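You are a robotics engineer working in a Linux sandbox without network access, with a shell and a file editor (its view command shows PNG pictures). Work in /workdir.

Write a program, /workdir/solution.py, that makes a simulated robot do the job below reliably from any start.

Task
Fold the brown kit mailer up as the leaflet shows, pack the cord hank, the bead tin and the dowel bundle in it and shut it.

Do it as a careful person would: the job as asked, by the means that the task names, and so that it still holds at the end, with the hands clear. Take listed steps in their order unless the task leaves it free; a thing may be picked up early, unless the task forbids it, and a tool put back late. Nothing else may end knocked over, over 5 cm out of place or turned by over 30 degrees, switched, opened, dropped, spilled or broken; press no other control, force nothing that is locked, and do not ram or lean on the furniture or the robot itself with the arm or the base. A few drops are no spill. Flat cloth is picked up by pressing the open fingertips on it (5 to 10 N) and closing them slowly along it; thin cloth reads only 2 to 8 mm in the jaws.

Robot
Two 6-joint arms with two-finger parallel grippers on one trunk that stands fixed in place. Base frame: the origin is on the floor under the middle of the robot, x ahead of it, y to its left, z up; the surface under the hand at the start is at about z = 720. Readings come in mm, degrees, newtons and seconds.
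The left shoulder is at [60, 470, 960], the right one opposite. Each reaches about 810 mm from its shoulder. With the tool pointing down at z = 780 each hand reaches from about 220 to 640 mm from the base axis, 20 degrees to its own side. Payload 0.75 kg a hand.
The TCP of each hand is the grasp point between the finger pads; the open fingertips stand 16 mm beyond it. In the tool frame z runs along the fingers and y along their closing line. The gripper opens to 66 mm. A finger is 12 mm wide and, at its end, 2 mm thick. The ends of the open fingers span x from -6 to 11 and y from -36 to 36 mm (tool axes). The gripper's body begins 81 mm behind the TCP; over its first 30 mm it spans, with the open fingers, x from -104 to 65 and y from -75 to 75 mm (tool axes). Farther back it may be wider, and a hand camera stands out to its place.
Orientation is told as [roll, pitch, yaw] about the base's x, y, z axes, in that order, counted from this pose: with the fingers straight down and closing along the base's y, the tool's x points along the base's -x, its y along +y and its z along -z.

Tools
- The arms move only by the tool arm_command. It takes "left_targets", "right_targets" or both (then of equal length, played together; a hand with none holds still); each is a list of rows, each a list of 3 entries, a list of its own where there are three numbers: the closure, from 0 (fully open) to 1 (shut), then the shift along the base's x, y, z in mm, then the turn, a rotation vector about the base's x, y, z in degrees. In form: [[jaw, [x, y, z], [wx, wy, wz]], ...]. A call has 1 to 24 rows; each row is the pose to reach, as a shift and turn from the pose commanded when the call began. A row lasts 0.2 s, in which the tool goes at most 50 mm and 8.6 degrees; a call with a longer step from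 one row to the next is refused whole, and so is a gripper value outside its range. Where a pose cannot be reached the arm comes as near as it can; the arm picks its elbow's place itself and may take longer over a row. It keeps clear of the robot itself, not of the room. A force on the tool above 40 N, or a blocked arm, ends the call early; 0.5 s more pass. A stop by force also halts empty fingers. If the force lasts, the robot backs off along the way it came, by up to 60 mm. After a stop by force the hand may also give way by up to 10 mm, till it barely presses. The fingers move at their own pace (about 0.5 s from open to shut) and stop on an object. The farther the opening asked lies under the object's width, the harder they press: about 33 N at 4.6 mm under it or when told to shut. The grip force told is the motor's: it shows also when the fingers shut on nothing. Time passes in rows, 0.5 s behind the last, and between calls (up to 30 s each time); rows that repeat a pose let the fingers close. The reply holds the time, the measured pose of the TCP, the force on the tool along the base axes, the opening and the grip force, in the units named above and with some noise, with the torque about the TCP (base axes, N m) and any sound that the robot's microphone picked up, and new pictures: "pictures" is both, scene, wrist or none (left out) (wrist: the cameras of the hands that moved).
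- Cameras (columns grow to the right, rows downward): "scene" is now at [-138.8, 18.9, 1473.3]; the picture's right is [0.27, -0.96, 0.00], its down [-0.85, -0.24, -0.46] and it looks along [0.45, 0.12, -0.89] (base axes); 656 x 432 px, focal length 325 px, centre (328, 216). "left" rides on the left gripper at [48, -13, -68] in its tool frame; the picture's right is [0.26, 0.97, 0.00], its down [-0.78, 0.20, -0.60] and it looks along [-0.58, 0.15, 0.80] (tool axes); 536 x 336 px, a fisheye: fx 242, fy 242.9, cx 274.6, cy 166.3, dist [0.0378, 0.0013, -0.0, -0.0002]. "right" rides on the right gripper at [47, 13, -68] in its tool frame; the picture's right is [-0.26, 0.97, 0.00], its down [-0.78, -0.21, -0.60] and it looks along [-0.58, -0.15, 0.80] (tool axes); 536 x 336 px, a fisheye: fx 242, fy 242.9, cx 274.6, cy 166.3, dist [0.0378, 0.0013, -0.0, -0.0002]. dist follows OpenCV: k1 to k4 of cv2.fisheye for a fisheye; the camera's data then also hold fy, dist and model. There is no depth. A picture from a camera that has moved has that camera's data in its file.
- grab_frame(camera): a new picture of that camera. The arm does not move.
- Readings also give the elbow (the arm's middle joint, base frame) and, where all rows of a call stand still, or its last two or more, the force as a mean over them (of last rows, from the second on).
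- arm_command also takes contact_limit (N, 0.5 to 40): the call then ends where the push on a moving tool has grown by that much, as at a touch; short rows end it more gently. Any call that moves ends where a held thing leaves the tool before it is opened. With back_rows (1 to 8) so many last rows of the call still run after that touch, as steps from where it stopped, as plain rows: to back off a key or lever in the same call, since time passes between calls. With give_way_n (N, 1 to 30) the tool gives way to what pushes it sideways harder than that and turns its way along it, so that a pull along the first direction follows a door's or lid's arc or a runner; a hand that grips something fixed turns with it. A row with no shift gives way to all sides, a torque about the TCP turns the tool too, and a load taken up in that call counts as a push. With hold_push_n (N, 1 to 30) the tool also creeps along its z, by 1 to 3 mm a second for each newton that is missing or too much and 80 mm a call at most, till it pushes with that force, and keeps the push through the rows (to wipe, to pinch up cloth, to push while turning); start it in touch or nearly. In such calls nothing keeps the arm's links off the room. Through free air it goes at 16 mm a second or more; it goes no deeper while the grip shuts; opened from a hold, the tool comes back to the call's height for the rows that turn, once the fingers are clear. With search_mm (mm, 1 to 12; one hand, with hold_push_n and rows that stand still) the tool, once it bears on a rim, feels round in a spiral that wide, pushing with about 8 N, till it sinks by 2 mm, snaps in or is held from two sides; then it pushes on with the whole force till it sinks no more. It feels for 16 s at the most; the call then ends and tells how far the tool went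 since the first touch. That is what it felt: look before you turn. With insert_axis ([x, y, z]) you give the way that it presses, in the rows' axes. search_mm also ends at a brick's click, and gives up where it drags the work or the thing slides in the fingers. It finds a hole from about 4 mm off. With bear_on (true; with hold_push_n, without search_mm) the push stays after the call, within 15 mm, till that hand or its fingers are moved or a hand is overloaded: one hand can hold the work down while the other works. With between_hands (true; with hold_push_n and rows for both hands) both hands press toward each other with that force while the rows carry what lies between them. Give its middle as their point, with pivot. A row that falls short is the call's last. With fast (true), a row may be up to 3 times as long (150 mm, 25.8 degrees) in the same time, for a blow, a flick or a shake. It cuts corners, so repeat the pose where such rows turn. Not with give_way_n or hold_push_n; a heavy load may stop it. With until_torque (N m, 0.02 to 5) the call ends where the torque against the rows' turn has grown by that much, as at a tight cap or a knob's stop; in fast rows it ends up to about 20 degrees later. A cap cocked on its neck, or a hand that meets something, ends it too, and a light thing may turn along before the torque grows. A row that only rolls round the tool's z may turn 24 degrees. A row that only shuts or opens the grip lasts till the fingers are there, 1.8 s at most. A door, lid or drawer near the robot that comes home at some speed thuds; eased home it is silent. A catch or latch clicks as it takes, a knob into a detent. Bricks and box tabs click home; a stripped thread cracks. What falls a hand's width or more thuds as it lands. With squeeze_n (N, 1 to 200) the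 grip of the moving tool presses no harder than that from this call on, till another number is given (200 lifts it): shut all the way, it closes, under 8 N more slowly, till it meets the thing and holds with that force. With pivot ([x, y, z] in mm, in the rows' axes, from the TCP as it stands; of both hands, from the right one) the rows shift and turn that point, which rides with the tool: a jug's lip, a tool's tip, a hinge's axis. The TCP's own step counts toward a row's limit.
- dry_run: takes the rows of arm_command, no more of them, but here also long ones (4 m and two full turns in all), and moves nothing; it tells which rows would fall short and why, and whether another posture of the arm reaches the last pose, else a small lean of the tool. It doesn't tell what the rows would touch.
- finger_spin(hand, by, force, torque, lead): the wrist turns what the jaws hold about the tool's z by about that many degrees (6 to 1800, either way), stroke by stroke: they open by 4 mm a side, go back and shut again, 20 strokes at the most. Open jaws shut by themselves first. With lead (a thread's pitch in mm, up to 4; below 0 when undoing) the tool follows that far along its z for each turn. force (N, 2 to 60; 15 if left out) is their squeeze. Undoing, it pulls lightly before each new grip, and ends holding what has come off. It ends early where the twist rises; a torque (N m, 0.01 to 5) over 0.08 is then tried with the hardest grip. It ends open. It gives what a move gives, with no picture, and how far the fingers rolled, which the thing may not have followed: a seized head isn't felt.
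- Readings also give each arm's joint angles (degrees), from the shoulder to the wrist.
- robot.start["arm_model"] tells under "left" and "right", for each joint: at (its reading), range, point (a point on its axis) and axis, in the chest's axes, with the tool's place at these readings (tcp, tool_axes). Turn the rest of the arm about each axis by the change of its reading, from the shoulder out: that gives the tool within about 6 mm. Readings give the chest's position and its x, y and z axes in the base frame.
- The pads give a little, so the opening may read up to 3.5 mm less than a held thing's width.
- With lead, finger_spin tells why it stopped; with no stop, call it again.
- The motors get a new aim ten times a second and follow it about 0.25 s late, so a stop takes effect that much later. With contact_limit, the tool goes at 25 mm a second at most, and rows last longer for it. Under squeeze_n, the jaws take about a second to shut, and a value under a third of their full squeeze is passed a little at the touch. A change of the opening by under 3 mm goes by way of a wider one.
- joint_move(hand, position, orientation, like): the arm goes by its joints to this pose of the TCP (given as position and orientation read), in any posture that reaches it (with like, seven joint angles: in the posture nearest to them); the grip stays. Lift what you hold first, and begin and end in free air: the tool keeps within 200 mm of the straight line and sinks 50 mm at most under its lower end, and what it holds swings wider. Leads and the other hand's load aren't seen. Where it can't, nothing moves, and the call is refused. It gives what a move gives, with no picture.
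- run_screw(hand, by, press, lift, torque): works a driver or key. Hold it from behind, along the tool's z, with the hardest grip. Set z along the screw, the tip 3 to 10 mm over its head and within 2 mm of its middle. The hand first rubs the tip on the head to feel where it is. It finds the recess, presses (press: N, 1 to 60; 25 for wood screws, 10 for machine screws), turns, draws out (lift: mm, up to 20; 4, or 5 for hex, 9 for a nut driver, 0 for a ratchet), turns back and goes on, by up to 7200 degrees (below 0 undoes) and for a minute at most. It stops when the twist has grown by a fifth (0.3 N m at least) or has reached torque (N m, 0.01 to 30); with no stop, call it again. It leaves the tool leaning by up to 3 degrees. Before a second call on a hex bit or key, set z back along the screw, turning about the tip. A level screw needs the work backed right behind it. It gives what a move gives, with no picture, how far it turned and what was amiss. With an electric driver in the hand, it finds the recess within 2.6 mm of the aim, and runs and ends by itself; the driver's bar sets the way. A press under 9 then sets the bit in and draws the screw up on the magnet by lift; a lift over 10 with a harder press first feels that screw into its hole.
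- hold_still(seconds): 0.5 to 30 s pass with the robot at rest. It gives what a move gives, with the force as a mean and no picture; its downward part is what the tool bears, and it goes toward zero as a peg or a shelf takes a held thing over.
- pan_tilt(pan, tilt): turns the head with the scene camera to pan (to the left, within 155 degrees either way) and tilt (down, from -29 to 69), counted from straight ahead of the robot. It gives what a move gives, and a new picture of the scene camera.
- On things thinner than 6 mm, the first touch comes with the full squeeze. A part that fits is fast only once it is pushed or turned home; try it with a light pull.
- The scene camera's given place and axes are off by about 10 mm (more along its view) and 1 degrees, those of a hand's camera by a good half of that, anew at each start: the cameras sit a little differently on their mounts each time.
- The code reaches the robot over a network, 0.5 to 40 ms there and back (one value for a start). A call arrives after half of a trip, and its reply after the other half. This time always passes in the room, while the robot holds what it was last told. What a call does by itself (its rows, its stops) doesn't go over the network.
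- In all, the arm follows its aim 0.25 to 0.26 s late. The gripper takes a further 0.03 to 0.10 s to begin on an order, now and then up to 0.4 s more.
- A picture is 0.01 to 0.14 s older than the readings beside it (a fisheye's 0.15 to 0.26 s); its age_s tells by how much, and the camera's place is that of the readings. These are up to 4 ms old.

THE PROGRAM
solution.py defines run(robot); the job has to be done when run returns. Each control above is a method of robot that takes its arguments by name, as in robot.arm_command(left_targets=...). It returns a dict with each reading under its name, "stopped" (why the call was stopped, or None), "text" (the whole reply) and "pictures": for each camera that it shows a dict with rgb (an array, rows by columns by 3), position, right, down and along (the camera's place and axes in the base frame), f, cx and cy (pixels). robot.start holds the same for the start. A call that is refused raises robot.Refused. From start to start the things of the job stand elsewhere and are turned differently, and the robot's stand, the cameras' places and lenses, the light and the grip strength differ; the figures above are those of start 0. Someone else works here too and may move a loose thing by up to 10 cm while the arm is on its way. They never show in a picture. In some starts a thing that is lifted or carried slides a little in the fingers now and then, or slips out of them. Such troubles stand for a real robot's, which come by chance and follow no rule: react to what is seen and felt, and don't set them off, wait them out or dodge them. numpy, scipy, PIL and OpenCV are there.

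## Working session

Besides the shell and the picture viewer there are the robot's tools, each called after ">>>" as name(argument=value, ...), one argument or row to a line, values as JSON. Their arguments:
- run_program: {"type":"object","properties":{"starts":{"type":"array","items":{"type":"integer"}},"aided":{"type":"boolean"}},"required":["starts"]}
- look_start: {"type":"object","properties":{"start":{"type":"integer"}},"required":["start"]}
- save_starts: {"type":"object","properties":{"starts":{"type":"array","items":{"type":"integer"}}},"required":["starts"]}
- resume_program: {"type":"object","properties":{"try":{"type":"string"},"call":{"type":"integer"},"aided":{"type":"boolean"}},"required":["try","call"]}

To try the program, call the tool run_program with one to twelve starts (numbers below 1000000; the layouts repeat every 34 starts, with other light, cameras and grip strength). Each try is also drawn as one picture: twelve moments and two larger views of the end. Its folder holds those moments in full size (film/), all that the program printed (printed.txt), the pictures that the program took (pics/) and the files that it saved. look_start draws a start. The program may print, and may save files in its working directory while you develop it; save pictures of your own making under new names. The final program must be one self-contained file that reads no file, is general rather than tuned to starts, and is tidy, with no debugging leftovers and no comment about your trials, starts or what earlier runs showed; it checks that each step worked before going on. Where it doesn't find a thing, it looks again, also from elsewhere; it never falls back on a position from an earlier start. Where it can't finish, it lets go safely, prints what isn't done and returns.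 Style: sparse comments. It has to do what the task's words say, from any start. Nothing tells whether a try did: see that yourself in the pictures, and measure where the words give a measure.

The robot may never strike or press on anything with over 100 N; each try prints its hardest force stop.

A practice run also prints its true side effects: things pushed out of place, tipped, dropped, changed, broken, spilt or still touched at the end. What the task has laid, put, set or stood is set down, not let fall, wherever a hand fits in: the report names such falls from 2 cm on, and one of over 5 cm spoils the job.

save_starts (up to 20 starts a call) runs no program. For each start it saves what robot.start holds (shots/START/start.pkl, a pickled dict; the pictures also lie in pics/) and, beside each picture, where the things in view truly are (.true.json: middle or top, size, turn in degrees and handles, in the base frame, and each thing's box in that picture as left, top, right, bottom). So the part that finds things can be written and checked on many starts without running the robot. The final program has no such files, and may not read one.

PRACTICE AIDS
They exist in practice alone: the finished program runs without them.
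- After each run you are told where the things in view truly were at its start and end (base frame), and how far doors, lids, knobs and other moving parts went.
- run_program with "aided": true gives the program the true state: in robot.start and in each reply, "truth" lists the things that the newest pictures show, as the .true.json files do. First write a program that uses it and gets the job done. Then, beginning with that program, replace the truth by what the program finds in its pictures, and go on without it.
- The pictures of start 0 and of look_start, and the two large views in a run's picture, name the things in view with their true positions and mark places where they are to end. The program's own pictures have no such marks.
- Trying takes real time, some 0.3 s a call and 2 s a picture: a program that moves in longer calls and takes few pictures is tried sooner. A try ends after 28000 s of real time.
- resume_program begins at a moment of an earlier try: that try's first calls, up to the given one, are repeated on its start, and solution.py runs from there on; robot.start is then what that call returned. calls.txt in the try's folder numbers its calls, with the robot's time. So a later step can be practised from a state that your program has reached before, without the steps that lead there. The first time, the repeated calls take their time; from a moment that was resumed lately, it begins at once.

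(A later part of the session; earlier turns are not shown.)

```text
truly, at the start (base frame, mm): brown kit mailer middle [310.0, -10.0, 721.0], turned -99.0 degrees; cord hank middle [454.0, 370.0, 730.0], turned -153.0 degrees; brown kit mailer inside top [314.0, -11.0, 723.0], turned -99.0 degrees; bead tin middle [410.0, 267.0, 730.0], turned 68.0 degrees; dowel bundle middle [435.0, -277.0, 728.0], turned 140.0 degrees; brown kit mailer right outer wall middle [292.0, -132.0, 721.0], turned to -0.0 degrees (shut 90.0, open 0.0); brown kit mailer front wall middle [228.0, 2.0, 721.0], turned to 0.0 degrees (shut 90.0, open 0.0); brown kit mailer right front ear middle [212.0, -111.0, 721.0], turned to -0.0 degrees (shut 90.0, open 0.0); brown kit mailer right wall top middle [287.0, -164.0, 721.0], turned to 0.0 degrees (shut 90.0, open 0.0); brown kit mailer back wall middle [392.0, -23.0, 721.0], turned to -0.0 degrees (shut 90.0, open 0.0); brown kit mailer right back ear middle [374.0, -135.0, 721.0], turned to 0.0 degrees (shut 90.0, open 0.0); brown kit mailer right inner wall middle [282.0, -195.0, 721.0], turned to 0.0 degrees (shut 90.0, open 0.0); brown kit mailer left outer wall middle [328.0, 111.0, 721.0], turned to -0.0 degrees (shut 90.0, open 0.0); brown kit mailer left front ear middle [246.0, 114.0, 721.0], turned to -0.0 degrees (shut 90.0, open 0.0); brown kit mailer lid middle [472.0, -35.0, 721.0], turned to -0.0 degrees (shut 90.0, open 0.0); brown kit mailer right lid wing middle [458.0, -137.0, 721.0], turned to 0.0 degrees (shut 90.0, open 0.0)
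truly, at the end (base frame, mm): brown kit mailer right wall top middle [412.0, -97.0, 780.0], turned to 90.0 degrees (shut 90.0, open 0.0); brown kit mailer left wall top middle [410.0, 84.0, 779.0], turned to 90.6 degrees (shut 90.0, open 0.0); brown kit mailer right front ear middle [379.0, -97.0, 751.0], turned to 89.4 degrees (shut 90.0, open 0.0); brown kit mailer left front ear middle [376.0, 83.0, 751.0], turned to 89.4 degrees (shut 90.0, open 0.0); brown kit mailer right outer wall middle [412.0, -100.0, 751.0], turned to 89.5 degrees (shut 90.0, open 0.0); brown kit mailer right lid wing middle [416.0, -88.0, 756.0], turned to 91.2 degrees (shut 90.0, open 0.0); brown kit mailer right inner wall middle [412.0, -93.0, 751.0], turned to 89.3 degrees (shut 90.0, open 0.0); brown kit mailer left outer wall middle [410.0, 87.0, 751.0], turned to 89.5 degrees (shut 90.0, open 0.0); brown kit mailer left lid wing middle [414.0, 76.0, 756.0], turned to 89.7 degrees (shut 90.0, open 0.0); brown kit mailer left inner wall middle [410.0, 80.0, 751.0], turned to 88.7 degrees (shut 90.0, open 0.0); brown kit mailer lid middle [414.0, -6.0, 777.0], turned to 94.3 degrees (shut 90.0, open 0.0); brown kit mailer front wall middle [354.0, -7.0, 750.0], turned to 84.1 degrees (shut 90.0, open 0.0); brown kit mailer tuck flap middle [361.0, -7.0, 749.0], turned to 84.8 degrees (shut 90.0, open 0.0); brown kit mailer back wall middle [466.0, -6.0, 751.0], turned to 88.3 degrees (shut 90.0, open 0.0); yellow cord peg middle [327.0, 417.0, 730.0], turned -90.0 degrees; yellow swag cord middle [239.0, 485.0, 724.0]
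truly, parts that move: brown kit mailer right outer wall turns from 90 (shut) to 0 (open) degrees: -0 at the start, -0 to 90.5 on the way, 89.5 at the end; brown kit mailer front wall turns from 90 (shut) to 0 (open) degrees: 0 at the start, 0 to 144.2 on the way, 84.1 at the end; brown kit mailer right front ear turns from 90 (shut) to 0 (open) degrees: -0 at the start, -18.8 to 150.8 on the way, 89.4 at the end; brown kit mailer right wall top turns from 90 (shut) to 0 (open) degrees: 0 at the start, -0.8 to 97.1 on the way, 90 at the end; brown kit mailer back wall turns from 90 (shut) to 0 (open) degrees: -0 at the start, -0.1 to 94.3 on the way, 88.3 at the end; brown kit mailer right back ear turns from 90 (shut) to 0 (open) degrees: 0 at the start, -19 to 141.4 on the way, 89.4 at the end; brown kit mailer right inner wall turns from 90 (shut) to 0 (open) degrees: 0 at the start, 0 to 109.4 on the way, 89.3 at the end; brown kit mailer left outer wall turns from 90 (shut) to 0 (open) degrees: -0 at the start, -1 to 90.5 on the way, 89.5 at the end
The mailer is folded, packed and shut.

start 2050: the program ran to its end; ended at 1224 s after 479 calls; force stops 0; side effects: none; picture: runs/094_start2050/film.png
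truly, at the start (base frame, mm): brown kit mailer middle [303.0, 36.0, 721.0], turned -102.0 degrees; cord hank middle [494.0, 154.0, 730.0], turned 1.0 degrees; brown kit mailer inside top [307.0, 35.0, 723.0], turned -102.0 degrees; bead tin middle [533.0, 232.0, 730.0], turned 42.0 degrees; dowel bundle middle [499.0, -254.0, 728.0], turned -25.0 degrees; brown kit mailer left inner wall middle [342.0, 219.0, 721.0], turned to 0.0 degrees (shut 90.0, open 0.0); brown kit mailer left wall top middle [335.0, 188.0, 721.0], turned to 0.0 degrees (shut 90.0, open 0.0); brown kit mailer left outer wall middle [329.0, 156.0, 721.0], turned to -0.0 degrees (shut 90.0, open 0.0); brown kit mailer left back ear middle [407.0, 130.0, 721.0], turned to 0.0 degrees (shut 90.0, open 0.0); brown kit mailer left front ear middle [247.0, 164.0, 721.0], turned to -0.0 degrees (shut 90.0, open 0.0); yellow cord peg middle [327.0, 367.0, 730.0], turned -90.0 degrees; brown kit mailer left lid wing middle [486.0, 103.0, 721.0], turned to 0.0 degrees (shut 90.0, open 0.0); brown kit mailer right back ear middle [359.0, -92.0, 721.0], turned to 0.0 degrees (shut 90.0, open 0.0); brown kit mailer back wall middle [384.0, 19.0, 721.0], turned to -0.0 degrees (shut 90.0, open 0.0); brown kit mailer right outer wall middle [277.0, -84.0, 721.0], turned to -0.0 degrees (shut 90.0, open 0.0); brown kit mailer right wall top middle [271.0, -115.0, 721.0], turned to 0.0 degrees (shut 90.0, open 0.0)
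truly, at the end (base frame, mm): brown kit mailer left wall top middle [409.0, 110.0, 779.0], turned to 90.5 degrees (shut 90.0, open 0.0); brown kit mailer right wall top middle [415.0, -71.0, 779.0], turned to 90.5 degrees (shut 90.0, open 0.0); brown kit mailer left front ear middle [376.0, 108.0, 751.0], turned to 89.4 degrees (shut 90.0, open 0.0); brown kit mailer right front ear middle [382.0, -72.0, 751.0], turned to 89.5 degrees (shut 90.0, open 0.0); brown kit mailer left lid wing middle [410.0, 101.0, 756.0], turned to 90.9 degrees (shut 90.0, open 0.0); brown kit mailer left outer wall middle [409.0, 113.0, 751.0], turned to 89.5 degrees (shut 90.0, open 0.0); brown kit mailer right lid wing middle [415.0, -62.0, 756.0], turned to 91.4 degrees (shut 90.0, open 0.0); brown kit mailer right outer wall middle [415.0, -74.0, 751.0], turned to 89.5 degrees (shut 90.0, open 0.0); brown kit mailer left inner wall middle [409.0, 106.0, 751.0], turned to 88.8 degrees (shut 90.0, open 0.0); brown kit mailer right inner wall middle [415.0, -67.0, 751.0], turned to 88.8 degrees (shut 90.0, open 0.0); brown kit mailer lid middle [412.0, 19.0, 777.0], turned to 91.2 degrees (shut 90.0, open 0.0); brown kit mailer front wall middle [355.0, 18.0, 750.0], turned to 84.1 degrees (shut 90.0, open 0.0); brown kit mailer tuck flap middle [361.0, 18.0, 749.0], turned to 88.2 degrees (shut 90.0, open 0.0); brown kit mailer back wall middle [465.0, 21.0, 751.0], turned to 91.3 degrees (shut 90.0, open 0.0); yellow cord peg middle [327.0, 367.0, 730.0], turned -90.0 degrees; yellow swag cord middle [239.0, 435.0, 724.0]
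truly, parts that move: brown kit mailer left inner wall turns from 90 (shut) to 0 (open) degrees: 0 at the start, 0 to 108.8 on the way, 88.8 at the end; brown kit mailer left wall top turns from 90 (shut) to 0 (open) degrees: 0 at the start, -0.8 to 98.5 on the way, 90.5 at the end; brown kit mailer left outer wall turns from 90 (shut) to 0 (open) degrees: -0 at the start, -0.8 to 90.5 on the way, 89.5 at the end; brown kit mailer left back ear turns from 90 (shut) to 0 (open) degrees: 0 at the start, -18.4 to 145.1 on the way, 89.4 at the end; brown kit mailer left front ear turns from 90 (shut) to 0 (open) degrees: -0 at the start, -19.5 to 149 on the way, 89.4 at the end; brown kit mailer left lid wing turns from 90 (shut) to 0 (open) degrees: 0 at the start, -0.4 to 153.3 on the way, 90.9 at the end; brown kit mailer right back ear turns from 90 (shut) to 0 (open) degrees: 0 at the start, -18.4 to 143.7 on the way, 89.5 at the end; brown kit mailer back wall turns from 90 (shut) to 0 (open) degrees: -0 at the start, -0 to 98.1 on the way, 91.3 at the end
The mailer is folded, packed and shut.

start 2051: the program ran to its end; ended at 1147 s after 467 calls; force stops 0; side effects: none; picture: runs/094_start2051/film.png
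truly, at the start (base frame, mm): brown kit mailer middle [282.0, 123.0, 721.0], turned -98.0 degrees; cord hank middle [538.0, 281.0, 730.0], turned -85.0 degrees; brown kit mailer inside top [286.0, 123.0, 723.0], turned -98.0 degrees; bead tin middle [443.0, 304.0, 730.0], turned -135.0 degrees; dowel bundle middle [408.0, -199.0, 728.0], turned 103.0 degrees; brown kit mailer right back ear middle [348.0, 0.0, 721.0], turned to 0.0 degrees (shut 90.0, open 0.0); brown kit mailer right inner wall middle [257.0, -62.0, 721.0], turned to 0.0 degrees (shut 90.0, open 0.0); brown kit mailer right wall top middle [262.0, -30.0, 721.0], turned to 0.0 degrees (shut 90.0, open 0.0); brown kit mailer right outer wall middle [266.0, 2.0, 721.0], turned to -0.0 degrees (shut 90.0, open 0.0); brown kit mailer right lid wing middle [432.0, -1.0, 721.0], turned to 0.0 degrees (shut 90.0, open 0.0); yellow cord peg middle [327.0, 417.0, 730.0], turned -90.0 degrees; green cord peg middle [492.0, 468.0, 730.0], turned -90.0 degrees; brown kit mailer back wall middle [364.0, 112.0, 721.0], turned to -0.0 degrees (shut 90.0, open 0.0); brown kit mailer right front ear middle [186.0, 21.0, 721.0], turned to -0.0 degrees (shut 90.0, open 0.0); green swag cord middle [422.0, 510.0, 725.0]; brown kit mailer left inner wall middle [306.0, 308.0, 721.0], turned to 0.0 degrees (shut 90.0, open 0.0)
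truly, at the end (base frame, mm): brown kit mailer right wall top middle [390.0, -89.0, 779.0], turned to 91.8 degrees (shut 90.0, open 0.0); brown kit mailer left wall top middle [389.0, 92.0, 779.0], turned to 91.3 degrees (shut 90.0, open 0.0); brown kit mailer right front ear middle [357.0, -89.0, 751.0], turned to 89.4 degrees (shut 90.0, open 0.0); brown kit mailer left front ear middle [356.0, 91.0, 751.0], turned to 89.5 degrees (shut 90.0, open 0.0); brown kit mailer right outer wall middle [390.0, -92.0, 751.0], turned to 89.5 degrees (shut 90.0, open 0.0); brown kit mailer right lid wing middle [391.0, -79.0, 756.0], turned to 95.3 degrees (shut 90.0, open 0.0); brown kit mailer right inner wall middle [390.0, -85.0, 751.0], turned to 87.5 degrees (shut 90.0, open 0.0); brown kit mailer left outer wall middle [389.0, 95.0, 751.0], turned to 89.5 degrees (shut 90.0, open 0.0); brown kit mailer left lid wing middle [390.0, 83.0, 756.0], turned to 92.2 degrees (shut 90.0, open 0.0); brown kit mailer left inner wall middle [389.0, 88.0, 751.0], turned to 88.0 degrees (shut 90.0, open 0.0); brown kit mailer lid middle [391.0, 2.0, 777.0], turned to 92.0 degrees (shut 90.0, open 0.0); brown kit mailer front wall middle [333.0, 1.0, 750.0], turned to 84.4 degrees (shut 90.0, open 0.0); brown kit mailer tuck flap middle [338.0, 1.0, 749.0], turned to 87.4 degrees (shut 90.0, open 0.0); brown kit mailer back wall middle [443.0, 2.0, 751.0], turned to 90.6 degrees (shut 90.0, open 0.0); yellow cord peg middle [327.0, 417.0, 730.0], turned -90.0 degrees; yellow swag cord middle [239.0, 485.0, 724.0]
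truly, parts that move: brown kit mailer right back ear turns from 90 (shut) to 0 (open) degrees: 0 at the start, -17.3 to 149 on the way, 89.4 at the end; brown kit mailer right inner wall turns from 90 (shut) to 0 (open) degrees: 0 at the start, 0 to 102.4 on the way, 87.5 at the end; brown kit mailer right wall top turns from 90 (shut) to 0 (open) degrees: 0 at the start, -0.8 to 97.1 on the way, 91.8 at the end; brown kit mailer right outer wall turns from 90 (shut) to 0 (open) degrees: -0 at the start, -0.1 to 90.9 on the way, 89.5 at the end; brown kit mailer right lid wing turns from 90 (shut) to 0 (open) degrees: 0 at the start, -18.1 to 160.8 on the way, 95.3 at the end; brown kit mailer back wall turns from 90 (shut) to 0 (open) degrees: -0 at the start, -0 to 94.7 on the way, 90.6 at the end; brown kit mailer right front ear turns from 90 (shut) to 0 (open) degrees: -0 at the start, -18.5 to 154.3 on the way, 89.4 at the end; brown kit mailer left inner wall turns from 90 (shut) to 0 (open) degrees: 0 at the start, 0 to 108.9 on the way, 88 at the end
The mailer is folded, packed and shut.

start 2053: the program ran to its end; ended at 1391 s after 497 calls; force stops 0; side effects: none; picture: runs/094_start2053/film.png
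truly, at the start (base frame, mm): brown kit mailer middle [331.0, 7.0, 721.0], turned -121.0 degrees; cord hank middle [517.0, 220.0, 730.0], turned -129.0 degrees; brown kit mailer inside top [334.0, 5.0, 723.0], turned -121.0 degrees; bead tin middle [418.0, 315.0, 730.0], turned -31.0 degrees; dowel bundle middle [399.0, -301.0, 728.0], turned 177.0 degrees; brown kit mailer right back ear middle [343.0, -132.0, 721.0], turned to 0.0 degrees (shut 90.0, open 0.0); brown kit mailer right outer wall middle [268.0, -98.0, 721.0], turned to -0.0 degrees (shut 90.0, open 0.0); brown kit mailer back wall middle [402.0, -35.0, 721.0], turned to -0.0 degrees (shut 90.0, open 0.0); brown kit mailer right wall top middle [252.0, -126.0, 721.0], turned to 0.0 degrees (shut 90.0, open 0.0); brown kit mailer right lid wing middle [420.0, -166.0, 721.0], turned to 0.0 degrees (shut 90.0, open 0.0); brown kit mailer right inner wall middle [236.0, -154.0, 721.0], turned to 0.0 degrees (shut 90.0, open 0.0); brown kit mailer lid middle [472.0, -77.0, 721.0], turned to -0.0 degrees (shut 90.0, open 0.0); brown kit mailer right front ear middle [203.0, -49.0, 721.0], turned to -0.0 degrees (shut 90.0, open 0.0); brown kit mailer front wall middle [259.0, 49.0, 721.0], turned to 0.0 degrees (shut 90.0, open 0.0); brown kit mailer left back ear middle [459.0, 63.0, 721.0], turned to 0.0 degrees (shut 90.0, open 0.0); brown kit mailer left outer wall middle [393.0, 112.0, 721.0], turned to -0.0 degrees (shut 90.0, open 0.0)
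truly, at the end (base frame, mm): brown kit mailer left wall top middle [397.0, 98.0, 780.0], turned to 89.1 degrees (shut 90.0, open 0.0); brown kit mailer right wall top middle [402.0, -83.0, 780.0], turned to 90.0 degrees (shut 90.0, open 0.0); brown kit mailer left front ear middle [364.0, 97.0, 751.0], turned to 89.4 degrees (shut 90.0, open 0.0); brown kit mailer right front ear middle [369.0, -83.0, 751.0], turned to 89.4 degrees (shut 90.0, open 0.0); brown kit mailer left lid wing middle [398.0, 90.0, 756.0], turned to 88.9 degrees (shut 90.0, open 0.0); brown kit mailer left outer wall middle [397.0, 101.0, 751.0], turned to 89.5 degrees (shut 90.0, open 0.0); brown kit mailer left inner wall middle [397.0, 94.0, 751.0], turned to 90.2 degrees (shut 90.0, open 0.0); brown kit mailer right lid wing middle [403.0, -74.0, 756.0], turned to 92.1 degrees (shut 90.0, open 0.0); brown kit mailer right outer wall middle [403.0, -86.0, 751.0], turned to 89.5 degrees (shut 90.0, open 0.0); brown kit mailer right inner wall middle [402.0, -79.0, 751.0], turned to 89.3 degrees (shut 90.0, open 0.0); brown kit mailer lid middle [400.0, 8.0, 777.0], turned to 91.2 degrees (shut 90.0, open 0.0); brown kit mailer front wall middle [343.0, 6.0, 750.0], turned to 84.4 degrees (shut 90.0, open 0.0); brown kit mailer tuck flap middle [348.0, 6.0, 749.0], turned to 88.2 degrees (shut 90.0, open 0.0); brown kit mailer back wall middle [453.0, 9.0, 751.0], turned to 91.3 degrees (shut 90.0, open 0.0); yellow cord peg middle [327.0, 417.0, 730.0], turned -90.0 degrees; yellow swag cord middle [239.0, 485.0, 724.0]
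truly, parts that move: brown kit mailer right back ear turns from 90 (shut) to 0 (open) degrees: 0 at the start, -18.5 to 138.7 on the way, 89.5 at the end; brown kit mailer right outer wall turns from 90 (shut) to 0 (open) degrees: -0 at the start, -8 to 90.5 on the way, 89.5 at the end; brown kit mailer back wall turns from 90 (shut) to 0 (open) degrees: -0 at the start, -0.1 to 95.6 on the way, 91.3 at the end; brown kit mailer right wall top turns from 90 (shut) to 0 (open) degrees: 0 at the start, -0.8 to 93.4 on the way, 90 at the end; brown kit mailer right lid wing turns from 90 (shut) to 0 (open) degrees: 0 at the start, -13.1 to 155.3 on the way, 92.1 at the end; brown kit mailer right inner wall turns from 90 (shut) to 0 (open) degrees: 0 at the start, 0 to 108.3 on the way, 89.3 at the end; brown kit mailer lid turns from 90 (shut) to 0 (open) degrees: -0 at the start, -6.8 to 91.2 on the way, 91.2 at the end; brown kit mailer right front ear turns from 90 (shut) to 0 (open) degrees: -0 at the start, -17.5 to 148.1 on the way, 89.4 at the end
The mailer is folded, packed and shut.

start 2054: the program ran to its end; ended at 1227 s after 492 calls; force stops 0; side effects: none; picture: runs/094_start2054/film.png
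truly, at the start (base frame, mm): brown kit mailer middle [343.0, 16.0, 721.0], turned -91.0 degrees; cord hank middle [587.0, 211.0, 730.0], turned -115.0 degrees; brown kit mailer inside top [347.0, 16.0, 723.0], turned -91.0 degrees; bead tin middle [462.0, 215.0, 730.0], turned 17.0 degrees; dowel bundle middle [479.0, -205.0, 728.0], turned -31.0 degrees; brown kit mailer right outer wall middle [341.0, -107.0, 721.0], turned to -0.0 degrees (shut 90.0, open 0.0); brown kit mailer right wall top middle [340.0, -139.0, 721.0], turned to 0.0 degrees (shut 90.0, open 0.0); brown kit mailer right inner wall middle [339.0, -171.0, 721.0], turned to 0.0 degrees (shut 90.0, open 0.0); brown kit mailer right front ear middle [259.0, -96.0, 721.0], turned to -0.0 degrees (shut 90.0, open 0.0); brown kit mailer right back ear middle [423.0, -99.0, 721.0], turned to 0.0 degrees (shut 90.0, open 0.0); brown kit mailer front wall middle [261.0, 18.0, 721.0], turned to 0.0 degrees (shut 90.0, open 0.0); brown kit mailer back wall middle [427.0, 14.0, 721.0], turned to -0.0 degrees (shut 90.0, open 0.0); brown kit mailer right lid wing middle [506.0, -91.0, 721.0], turned to 0.0 degrees (shut 90.0, open 0.0); brown kit mailer left inner wall middle [347.0, 202.0, 721.0], turned to 0.0 degrees (shut 90.0, open 0.0); brown kit mailer left wall top middle [347.0, 171.0, 721.0], turned to 0.0 degrees (shut 90.0, open 0.0); brown kit mailer lid middle [508.0, 12.0, 721.0], turned to -0.0 degrees (shut 90.0, open 0.0)
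truly, at the end (base frame, mm): brown kit mailer left wall top middle [417.0, 112.0, 779.0], turned to 90.6 degrees (shut 90.0, open 0.0); brown kit mailer right wall top middle [412.0, -68.0, 779.0], turned to 92.9 degrees (shut 90.0, open 0.0); brown kit mailer left front ear middle [384.0, 113.0, 751.0], turned to 89.4 degrees (shut 90.0, open 0.0); brown kit mailer right front ear middle [379.0, -67.0, 751.0], turned to 89.4 degrees (shut 90.0, open 0.0); brown kit mailer left outer wall middle [417.0, 115.0, 751.0], turned to 89.5 degrees (shut 90.0, open 0.0); brown kit mailer left lid wing middle [417.0, 102.0, 756.0], turned to 95.2 degrees (shut 90.0, open 0.0); brown kit mailer left inner wall middle [417.0, 108.0, 751.0], turned to 88.7 degrees (shut 90.0, open 0.0); brown kit mailer right outer wall middle [412.0, -72.0, 751.0], turned to 89.5 degrees (shut 90.0, open 0.0); brown kit mailer right lid wing middle [413.0, -59.0, 756.0], turned to 94.1 degrees (shut 90.0, open 0.0); brown kit mailer right inner wall middle [412.0, -65.0, 751.0], turned to 86.4 degrees (shut 90.0, open 0.0); brown kit mailer lid middle [415.0, 22.0, 777.0], turned to 91.2 degrees (shut 90.0, open 0.0); brown kit mailer front wall middle [358.0, 24.0, 750.0], turned to 84.7 degrees (shut 90.0, open 0.0); brown kit mailer tuck flap middle [363.0, 23.0, 749.0], turned to 88.2 degrees (shut 90.0, open 0.0); brown kit mailer back wall middle [468.0, 20.0, 751.0], turned to 91.3 degrees (shut 90.0, open 0.0); yellow cord peg middle [377.0, 367.0, 730.0], turned -90.0 degrees; yellow swag cord middle [289.0, 435.0, 724.0]
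truly, parts that move: brown kit mailer right outer wall turns from 90 (shut) to 0 (open) degrees: -0 at the start, -2.6 to 90.7 on the way, 89.5 at the end; brown kit mailer right wall top turns from 90 (shut) to 0 (open) degrees: 0 at the start, -0.8 to 97.7 on the way, 92.9 at the end; brown kit mailer right inner wall turns from 90 (shut) to 0 (open) degrees: 0 at the start, 0 to 108.6 on the way, 86.4 at the end; brown kit mailer right front ear turns from 90 (shut) to 0 (open) degrees: -0 at the start, -20 to 156.4 on the way, 89.4 at the end; brown kit mailer right back ear turns from 90 (shut) to 0 (open) degrees: 0 at the start, -19.6 to 145.6 on the way, 89.5 at the end; brown kit mailer front wall turns from 90 (shut) to 0 (open) degrees: 0 at the start, 0 to 144.7 on the way, 84.7 at the end; brown kit mailer back wall turns from 90 (shut) to 0 (open) degrees: -0 at the start, -0 to 98 on the way, 91.3 at the end; brown kit mailer right lid wing turns from 90 (shut) to 0 (open) degrees: 0 at the start, -19.3 to 158.5 on the way, 94.1 at the end
The mailer is folded, packed and shut.

start 2056: the program ran to its end; ended at 1321 s after 484 calls; force stops 1, the hardest at 40 N; side effects: none; picture: runs/094_start2056/film.png
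truly, at the start (base frame, mm): brown kit mailer middle [279.0, -84.0, 721.0], turned -107.0 degrees; cord hank middle [479.0, 55.0, 730.0], turned -109.0 degrees; brown kit mailer inside top [283.0, -85.0, 723.0], turned -107.0 degrees; bead tin middle [431.0, 168.0, 730.0], turned 2.0 degrees; dowel bundle middle [482.0, -342.0, 728.0], turned -110.0 degrees; brown kit mailer left inner wall middle [335.0, 94.0, 721.0], turned to 0.0 degrees (shut 90.0, open 0.0); brown kit mailer left wall top middle [326.0, 64.0, 721.0], turned to 0.0 degrees (shut 90.0, open 0.0); brown kit mailer left outer wall middle [316.0, 33.0, 721.0], turned to -0.0 degrees (shut 90.0, open 0.0); brown kit mailer left back ear middle [391.0, 0.0, 721.0], turned to 0.0 degrees (shut 90.0, open 0.0); brown kit mailer left front ear middle [235.0, 49.0, 721.0], turned to -0.0 degrees (shut 90.0, open 0.0); yellow cord peg middle [327.0, 317.0, 730.0], turned -90.0 degrees; brown kit mailer left lid wing middle [468.0, -35.0, 721.0], turned to 0.0 degrees (shut 90.0, open 0.0); brown kit mailer right lid wing middle [406.0, -232.0, 721.0], turned to 0.0 degrees (shut 90.0, open 0.0); brown kit mailer right back ear middle [324.0, -217.0, 721.0], turned to 0.0 degrees (shut 90.0, open 0.0); green cord peg middle [492.0, 368.0, 730.0], turned -90.0 degrees; brown kit mailer back wall middle [359.0, -109.0, 721.0], turned to -0.0 degrees (shut 90.0, open 0.0)
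truly, at the end (base frame, mm): brown kit mailer left wall top middle [401.0, 74.0, 780.0], turned to 90.3 degrees (shut 90.0, open 0.0); brown kit mailer right wall top middle [391.0, -106.0, 780.0], turned to 89.5 degrees (shut 90.0, open 0.0); brown kit mailer left front ear middle [368.0, 76.0, 751.0], turned to 89.4 degrees (shut 90.0, open 0.0); brown kit mailer right front ear middle [358.0, -104.0, 751.0], turned to 89.4 degrees (shut 90.0, open 0.0); brown kit mailer left outer wall middle [401.0, 78.0, 751.0], turned to 89.5 degrees (shut 90.0, open 0.0); brown kit mailer left lid wing middle [401.0, 64.0, 756.0], turned to 95.7 degrees (shut 90.0, open 0.0); brown kit mailer right lid wing middle [392.0, -97.0, 756.0], turned to 92.8 degrees (shut 90.0, open 0.0); brown kit mailer right outer wall middle [391.0, -109.0, 751.0], turned to 89.5 degrees (shut 90.0, open 0.0); brown kit mailer left inner wall middle [401.0, 71.0, 751.0], turned to 89.0 degrees (shut 90.0, open 0.0); brown kit mailer right inner wall middle [392.0, -102.0, 751.0], turned to 89.8 degrees (shut 90.0, open 0.0); brown kit mailer lid middle [397.0, -16.0, 777.0], turned to 91.2 degrees (shut 90.0, open 0.0); brown kit mailer front wall middle [339.0, -13.0, 750.0], turned to 84.1 degrees (shut 90.0, open 0.0); brown kit mailer tuck flap middle [345.0, -13.0, 749.0], turned to 88.2 degrees (shut 90.0, open 0.0); brown kit mailer back wall middle [450.0, -19.0, 751.0], turned to 91.3 degrees (shut 90.0, open 0.0); yellow cord peg middle [327.0, 317.0, 730.0], turned -90.0 degrees; yellow swag cord middle [239.0, 385.0, 724.0]
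truly, parts that move: brown kit mailer left inner wall turns from 90 (shut) to 0 (open) degrees: 0 at the start, 0 to 109.4 on the way, 89 at the end; brown kit mailer left wall top turns from 90 (shut) to 0 (open) degrees: 0 at the start, -0.8 to 92.5 on the way, 90.3 at the end; brown kit mailer left outer wall turns from 90 (shut) to 0 (open) degrees: -0 at the start, -0.1 to 91.2 on the way, 89.5 at the end; brown kit mailer left back ear turns from 90 (shut) to 0 (open) degrees: 0 at the start, -17.6 to 148.7 on the way, 89.5 at the end; brown kit mailer left front ear turns from 90 (shut) to 0 (open) degrees: -0 at the start, -10.7 to 151.4 on the way, 89.4 at the end; brown kit mailer left lid wing turns from 90 (shut) to 0 (open) degrees: 0 at the start, -2.1 to 161.3 on the way, 95.7 at the end; brown kit mailer right lid wing turns from 90 (shut) to 0 (open) degrees: 0 at the start, -17.2 to 156.6 on the way, 92.8 at the end; brown kit mailer right back ear turns from 90 (shut) to 0 (open) degrees: 0 at the start, -17.6 to 143.1 on the way, 89.4 at the end
slide the mailer into place: stopped in row 4 (right hand): the force on the tool passed its limit at 40 N (the readings are from after the stop); the commanded pose is now the measured one
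The mailer is folded, packed and shut.

start 2057: the program ran to its end; ended at 1256 s after 483 calls; force stops 1, the hardest at 40 N; side effects: none; picture: runs/094_start2057/film.png
truly, at the start (base frame, mm): brown kit mailer middle [271.0, 4.0, 721.0], turned -67.0 degrees; cord hank middle [519.0, 240.0, 730.0], turned 97.0 degrees; brown kit mailer inside top [274.0, 5.0, 723.0], turned -67.0 degrees; bead tin middle [332.0, 283.0, 730.0], turned 139.0 degrees; dowel bundle middle [396.0, -259.0, 728.0], turned 68.0 degrees; brown kit mailer right outer wall middle [319.0, -109.0, 721.0], turned to -0.0 degrees (shut 90.0, open 0.0); brown kit mailer right wall top middle [332.0, -139.0, 721.0], turned to 0.0 degrees (shut 90.0, open 0.0); brown kit mailer right back ear middle [390.0, -69.0, 721.0], turned to 0.0 degrees (shut 90.0, open 0.0); brown kit mailer right inner wall middle [344.0, -168.0, 721.0], turned to 0.0 degrees (shut 90.0, open 0.0); brown kit mailer right front ear middle [240.0, -133.0, 721.0], turned to -0.0 degrees (shut 90.0, open 0.0); brown kit mailer left lid wing middle [382.0, 164.0, 721.0], turned to 0.0 degrees (shut 90.0, open 0.0); brown kit mailer back wall middle [347.0, 36.0, 721.0], turned to -0.0 degrees (shut 90.0, open 0.0); yellow cord peg middle [327.0, 367.0, 730.0], turned -90.0 degrees; brown kit mailer right lid wing middle [463.0, -26.0, 721.0], turned to 0.0 degrees (shut 90.0, open 0.0); brown kit mailer left back ear middle [301.0, 140.0, 721.0], turned to 0.0 degrees (shut 90.0, open 0.0); brown kit mailer front wall middle [195.0, -29.0, 721.0], turned to 0.0 degrees (shut 90.0, open 0.0)
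truly, at the end (base frame, mm): brown kit mailer left wall top middle [396.0, 100.0, 780.0], turned to 90.4 degrees (shut 90.0, open 0.0); brown kit mailer right wall top middle [402.0, -80.0, 780.0], turned to 88.6 degrees (shut 90.0, open 0.0); brown kit mailer left front ear middle [363.0, 99.0, 751.0], turned to 89.4 degrees (shut 90.0, open 0.0); brown kit mailer right front ear middle [369.0, -81.0, 751.0], turned to 89.4 degrees (shut 90.0, open 0.0); brown kit mailer left outer wall middle [396.0, 103.0, 751.0], turned to 89.5 degrees (shut 90.0, open 0.0); brown kit mailer left inner wall middle [396.0, 96.0, 751.0], turned to 88.9 degrees (shut 90.0, open 0.0); brown kit mailer left lid wing middle [402.0, 90.0, 756.0], turned to 94.8 degrees (shut 90.0, open 0.0); brown kit mailer right outer wall middle [402.0, -84.0, 751.0], turned to 89.5 degrees (shut 90.0, open 0.0); brown kit mailer right inner wall middle [402.0, -76.0, 751.0], turned to 90.7 degrees (shut 90.0, open 0.0); brown kit mailer right lid wing middle [407.0, -71.0, 756.0], turned to 92.6 degrees (shut 90.0, open 0.0); brown kit mailer lid middle [404.0, 10.0, 777.0], turned to 96.3 degrees (shut 90.0, open 0.0); brown kit mailer front wall middle [342.0, 8.0, 750.0], turned to 84.0 degrees (shut 90.0, open 0.0); brown kit mailer tuck flap middle [350.0, 8.0, 749.0], turned to 82.4 degrees (shut 90.0, open 0.0); brown kit mailer back wall middle [455.0, 12.0, 751.0], turned to 86.2 degrees (shut 90.0, open 0.0); yellow cord peg middle [327.0, 367.0, 730.0], turned -90.0 degrees; yellow swag cord middle [239.0, 435.0, 724.0]
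truly, parts that move: brown kit mailer right outer wall turns from 90 (shut) to 0 (open) degrees: -0 at the start, -0.7 to 91 on the way, 89.5 at the end; brown kit mailer right wall top turns from 90 (shut) to 0 (open) degrees: 0 at the start, -0.7 to 91 on the way, 88.6 at the end; brown kit mailer right back ear turns from 90 (shut) to 0 (open) degrees: 0 at the start, -18.6 to 142.1 on the way, 89.4 at the end; brown kit mailer right inner wall turns from 90 (shut) to 0 (open) degrees: 0 at the start, 0 to 106.1 on the way, 90.7 at the end; brown kit mailer right front ear turns from 90 (shut) to 0 (open) degrees: -0 at the start, -9.2 to 154.3 on the way, 89.4 at the end; brown kit mailer left lid wing turns from 90 (shut) to 0 (open) degrees: 0 at the start, -0.2 to 159.7 on the way, 94.8 at the end; brown kit mailer back wall turns from 90 (shut) to 0 (open) degrees: -0 at the start, -0 to 98.1 on the way, 86.2 at the end; brown kit mailer right lid wing turns from 90 (shut) to 0 (open) degrees: 0 at the start, -17.4 to 156.1 on the way, 92.6 at the end
slide the mailer into place: stopped in row 7 (left hand): the force on the tool passed its limit at 40 N (the readings are from after the stop); the commanded pose is now the measured one
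The mailer is folded, packed and shut.
```

```bash
cd /workdir && cat dev/ends.py && python3 dev/ends.py 094; ls tmp/*.png -t | head -3
```

```text
# for each try of a run: the left hand's view of the open box before the lid comes down, and of the shut box
import sys,glob,cv2,numpy as np
tiles=[]
for d in sorted(glob.glob('/workdir/runs/%s_*'%sys.argv[1])):
    L=sorted(glob.glob(d+'/pics/*_left.png'),key=lambda f:int(f.split('/')[-1].split('_')[0]))
    R=sorted(glob.glob(d+'/pics/*_right.png'),key=lambda f:int(f.split('/')[-1].split('_')[0]))
    ims=[cv2.imread(f)[20:250,130:400] for f in (L[-2],R[-2],L[-1])]
    ims=[np.uint8(255*np.clip(i/np.percentile(i,97),0,1)**.7) for i in ims]
    t=np.hstack(ims); cv2.putText(t,d.split('start')[-1],(4,20),0,.7,(0,255,255),2); tiles.append(t)
while len(tiles)%2: tiles.append(tiles[0]*0)
cv2.imwrite('/workdir/tmp/ends_%s.png'%sys.argv[1],np.vstack([np.hstack(tiles[i:i+2]) for i in range(0,len(tiles),2)]))
tmp/ends_094.png
tmp/ends_092.png
tmp/m.png
```

View /workdir/tmp/ends_094.png

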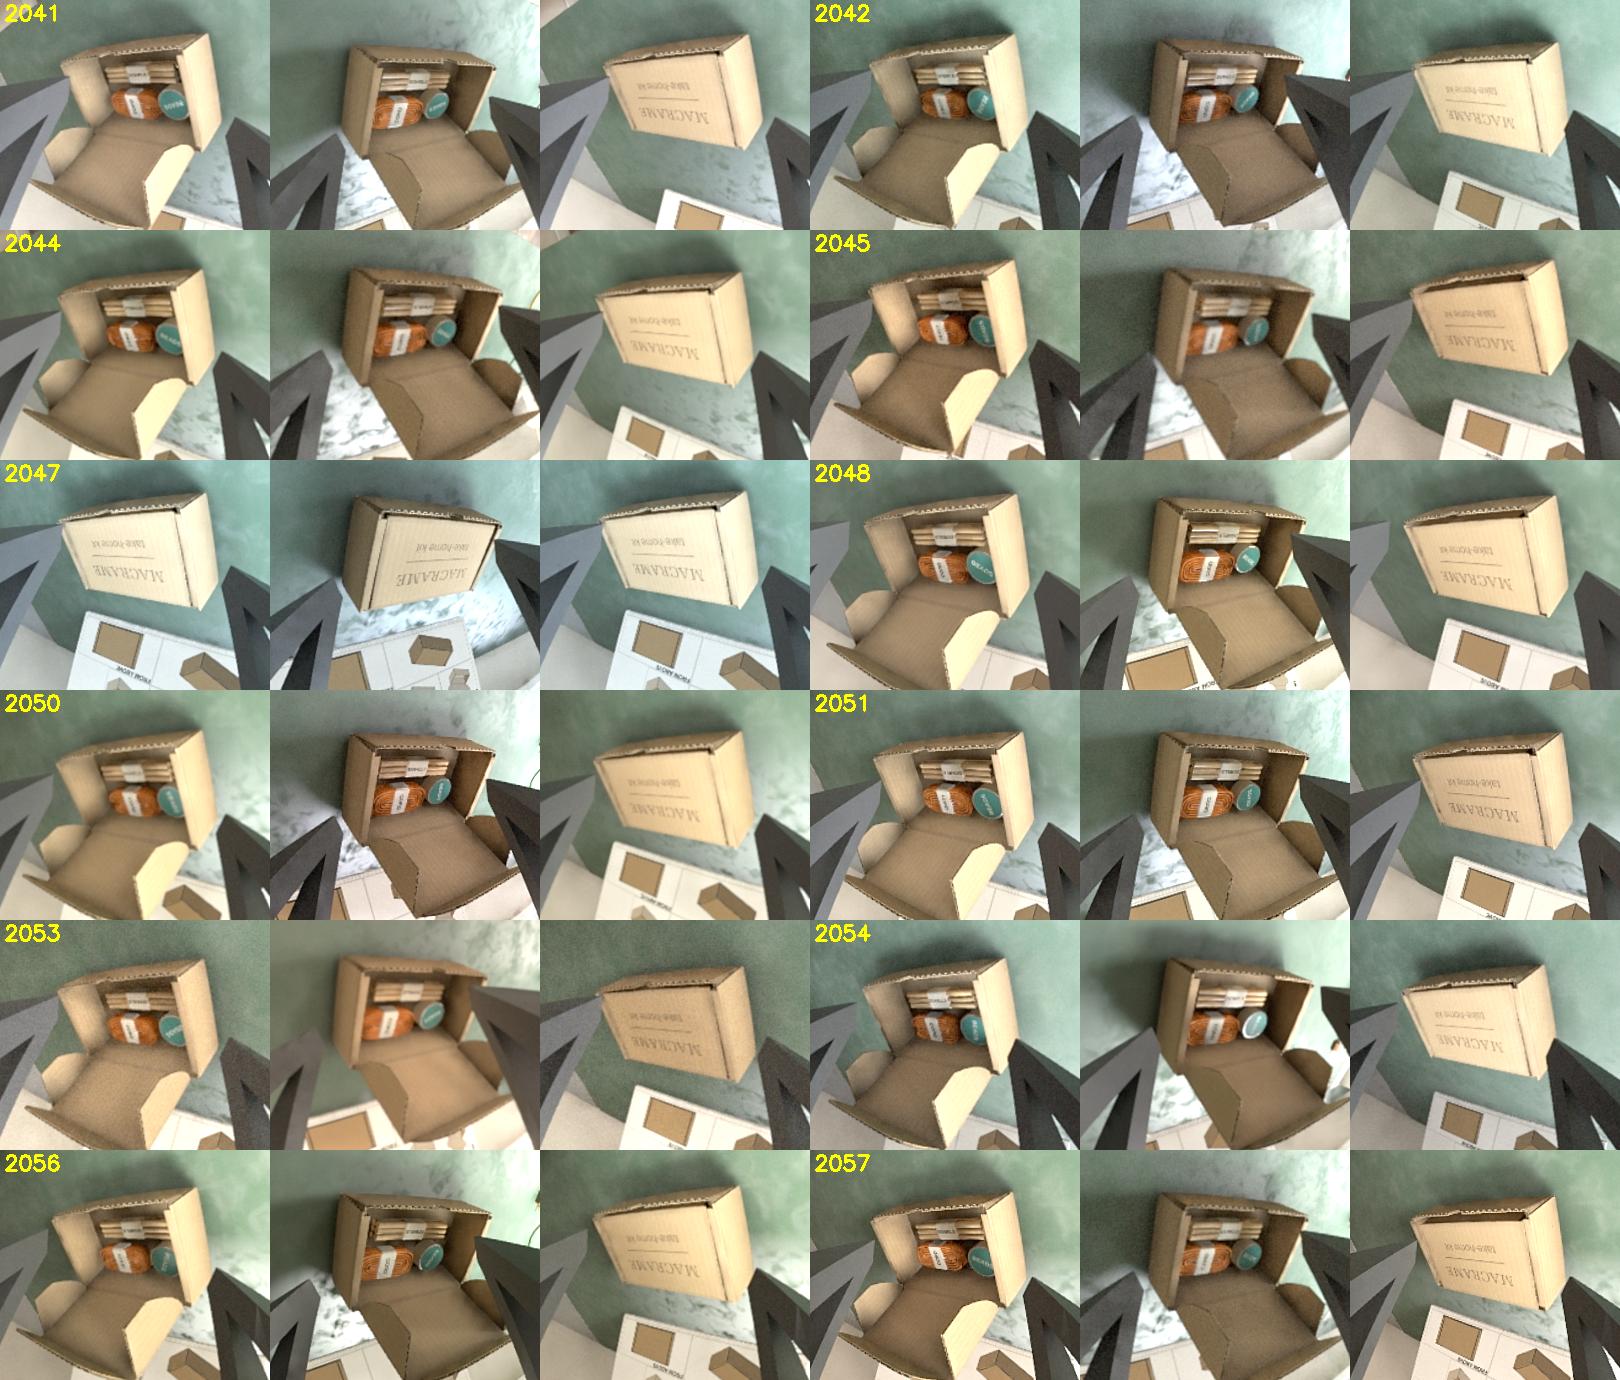

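```bash
cd /workdir && python3 - <<'E'
import glob,cv2,numpy as np
def pics(d,h): return sorted(glob.glob('runs/%s/pics/*_%s.png'%(d,h)),key=lambda f:int(f.split('/')[-1].split('_')[0]))
L=pics('094_start2047','left'); R=pics('094_start2047','right')
a=[cv2.imread(f) for f in (L[-3],R[-3])]
L=pics('094_start2057','left'); R=pics('094_start2057','right')
b=[cv2.imread(f) for f in (L[-1],R[-1])]
im=np.vstack([np.hstack(a),np.hstack(b)])
cv2.imwrite('tmp/m.png',cv2.resize(im,None,fx=1.4,fy=1.4))
E
grep -n "def " src/e_fold.py; sed -n '/def roof/,$p' src/e_fold.py
```

```text
7:    def drag(self, goal, force=11.):
27:    def carry(self, goal):
29:        def astride(hand, y, z, jaw, pitch=4.):
32:        def way_in(hand):
49:    def pry_start(self, hand, x, rim):
52:    def pry(self, hand, x, crease, length, top, force):
54:        def finger(r, z, push=(0, 0, 0)):
57:        def where():
60:        def arc(a, lift, down=0.):
87:    def pinch(self, hand, panel, at, angles, toward, jaw=0., push=(0, 0, 0), back=0., way_up=-1):
96:    def behind_lid(self, hand, b, y=75., gap=3., radius=102., force=0.):
104:    def lift_lid(self):
108:        def beside(y, z):
130:    def pin_side(self, hand, also):
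133:    def raise_back(self):
136:        def pushed(b, force=0., gap=2.):
148:    def flatten_wing(self):
152:        def pinched(bend, jaw=0., back=0.):
163:    def lift_front(self):
168:        def pinched(b, jaw=0., back=0., force=0., bend=None):
172:        def beside(y, z, lean=56., jaw=56.):
190:    def before_front(self, hand, b, y, force=0., gap=3.):
194:    def raise_front(self):
206:    def square_walls(self, hand):
220:    def pin_base(self, hand, also):
223:    def turn_ears(self, hand, walls):
228:            def pushed(e, force=1.5):
233:            def beside(x, y, z):
251:    def pry_side(self, hand):
257:    def crease_side(self, hand):
262:        def beside(y, z):
265:        def under(outer, bend, r, force=2.):
281:    def astride(self, hand, y, z, jaw, lean, pitch, inward=0., down=0.):
284:    def roll_over(self, hand):
288:        def upright(b):
291:        def rolled(a, lean, pitch=22., radius=41.):
307:    def latch(self, hand):
311:        def gripped(z, jaw=0., down=0., lean=2.):
335:    def roll_side(self, hand):
340:    def press_ridge(self, hand, at, lean, pitch, force, also=None):
342:        def above(z, down=0.):
353:    def seat_side(self, hand):
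358:    def steady(self, hand, also, force=21.):
361:    def fold_tuck(self, hand):
366:        def pinched(t, jaw=0., back=0., lid=lid if lid < 15 else 0):
387:    def crease_wing(self, hand):
391:        def pinched(e, jaw=0., back=0.):
408:    def fold_wing(self, hand, top):
411:        def pushed(e, force=2., gap=2.):
425:    def roof(self, hand, slope, tuck, rafter=33., back=90., wider=0.):
434:    def shut(self):
441:        def pressed(slope, roll, jaw, force=0., r=74.):
461:    def press_lid(self, hand):
462:        def above(z, down=0.):
    def roof(self, hand, slope, tuck, rafter=33., back=90., wider=0.):
        """The fingers on lid and tuck flap, which stand between them like a roof."""
        flip, half = vec(1, SIDE[hand], 1), (180 - tuck) / 2
        ridge = vec(54 + 58 * cos(back) - 104.7 * cos(slope), 55, CARD / 2 + 58 * sin(back) + 104.7 * sin(slope))
        middle = vec(cos(slope + half), 0, -sin(slope + half))
        y, z = -SIDE[hand] * vec(sin(slope + half), 0, cos(slope + half)), flip * (cos(60) * middle - sin(60) * OUT)
        return Way(self.box(flip * (ridge + (rafter * cos(half) - 4) * middle)), self.box.R @ np.c_[np.cross(y, z), y, z],
                   min(66, 2 * rafter * sin(half) + CARD * cos(half) + wider))

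    def shut(self):
        """Brings the lid down, steers the tuck flap behind the front wall and presses."""
        start, go = 180 - self.angles['back'] - self.angles['lid'], self.hands.go
        entries = {h: self.roof(h, start, self.angles['tuck'], 31, self.angles['back'], 14) for h in SIDE}
        hand = max(SIDE, key=lambda h: self.hands[h].margin(*entries[h][:2]))
        way, flip = entries[hand], vec(1, SIDE[hand], 1)

        def pressed(slope, roll, jaw, force=0., r=74.):
            R = self.roof(hand, 55 - roll, 110).R
            p = self.box(flip * (54 - r * cos(slope) + 1.4 * sin(slope), 55, 60 + r * sin(slope) + 1.4 * cos(slope)))
            return Way(p - R[:, 1] * np.sign(R[:, 1] @ self.box.R[:, 0]) * jaw / 2, R, jaw, -force * UP)

        self.steady(OTHER[hand], shifted(way, -90 * way.R[:, 2]), 16)
        self.hands.reach(hand, shifted(way, -35 * way.R[:, 2]))
        go(hand, way)
        go(hand, self.roof(hand, start - 7, 100, 31, 87), step=10)
        for slope in (70, 55, 42, 32, 20):
            go(hand, self.roof(hand, slope, 110), step=10, free=.3)
            if slope == 32:
                self.unpin((0, 30, 25))
        go(hand, pressed(16, 20, 42, 1), pressed(10, 5, 56, 2), step=8)
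        go(hand, pressed(5, 0, 64, 3), pressed(0, 0, 64, 5), step=8)
        go(hand, pressed(0, 0, 64, 12), pressed(0, 0, 64, 12, 78))
        self.hands.wait(20)
        self.angles.update(lid=90, tuck=89, back=90)
        go(hand, pressed(0, 0, 64, 0, 78), pressed(25, 0, 64), step=10)

    def press_lid(self, hand):
        def above(z, down=0.):
            return self.pose(hand, (-30, 10, z), 20, 10, push=(0, 0, -down))
        self.travel({hand: above(125)})
        self.hands.go(hand, above(105), free=.6)
        self.hands.go(hand, above(61, 2), above(61, 12), step=6)
        self.hands.wait(20)
        self.angles.update(lid=90, tuck=89, back=90)
        self.hands.go(hand, above(61), above(100), step=10)
```

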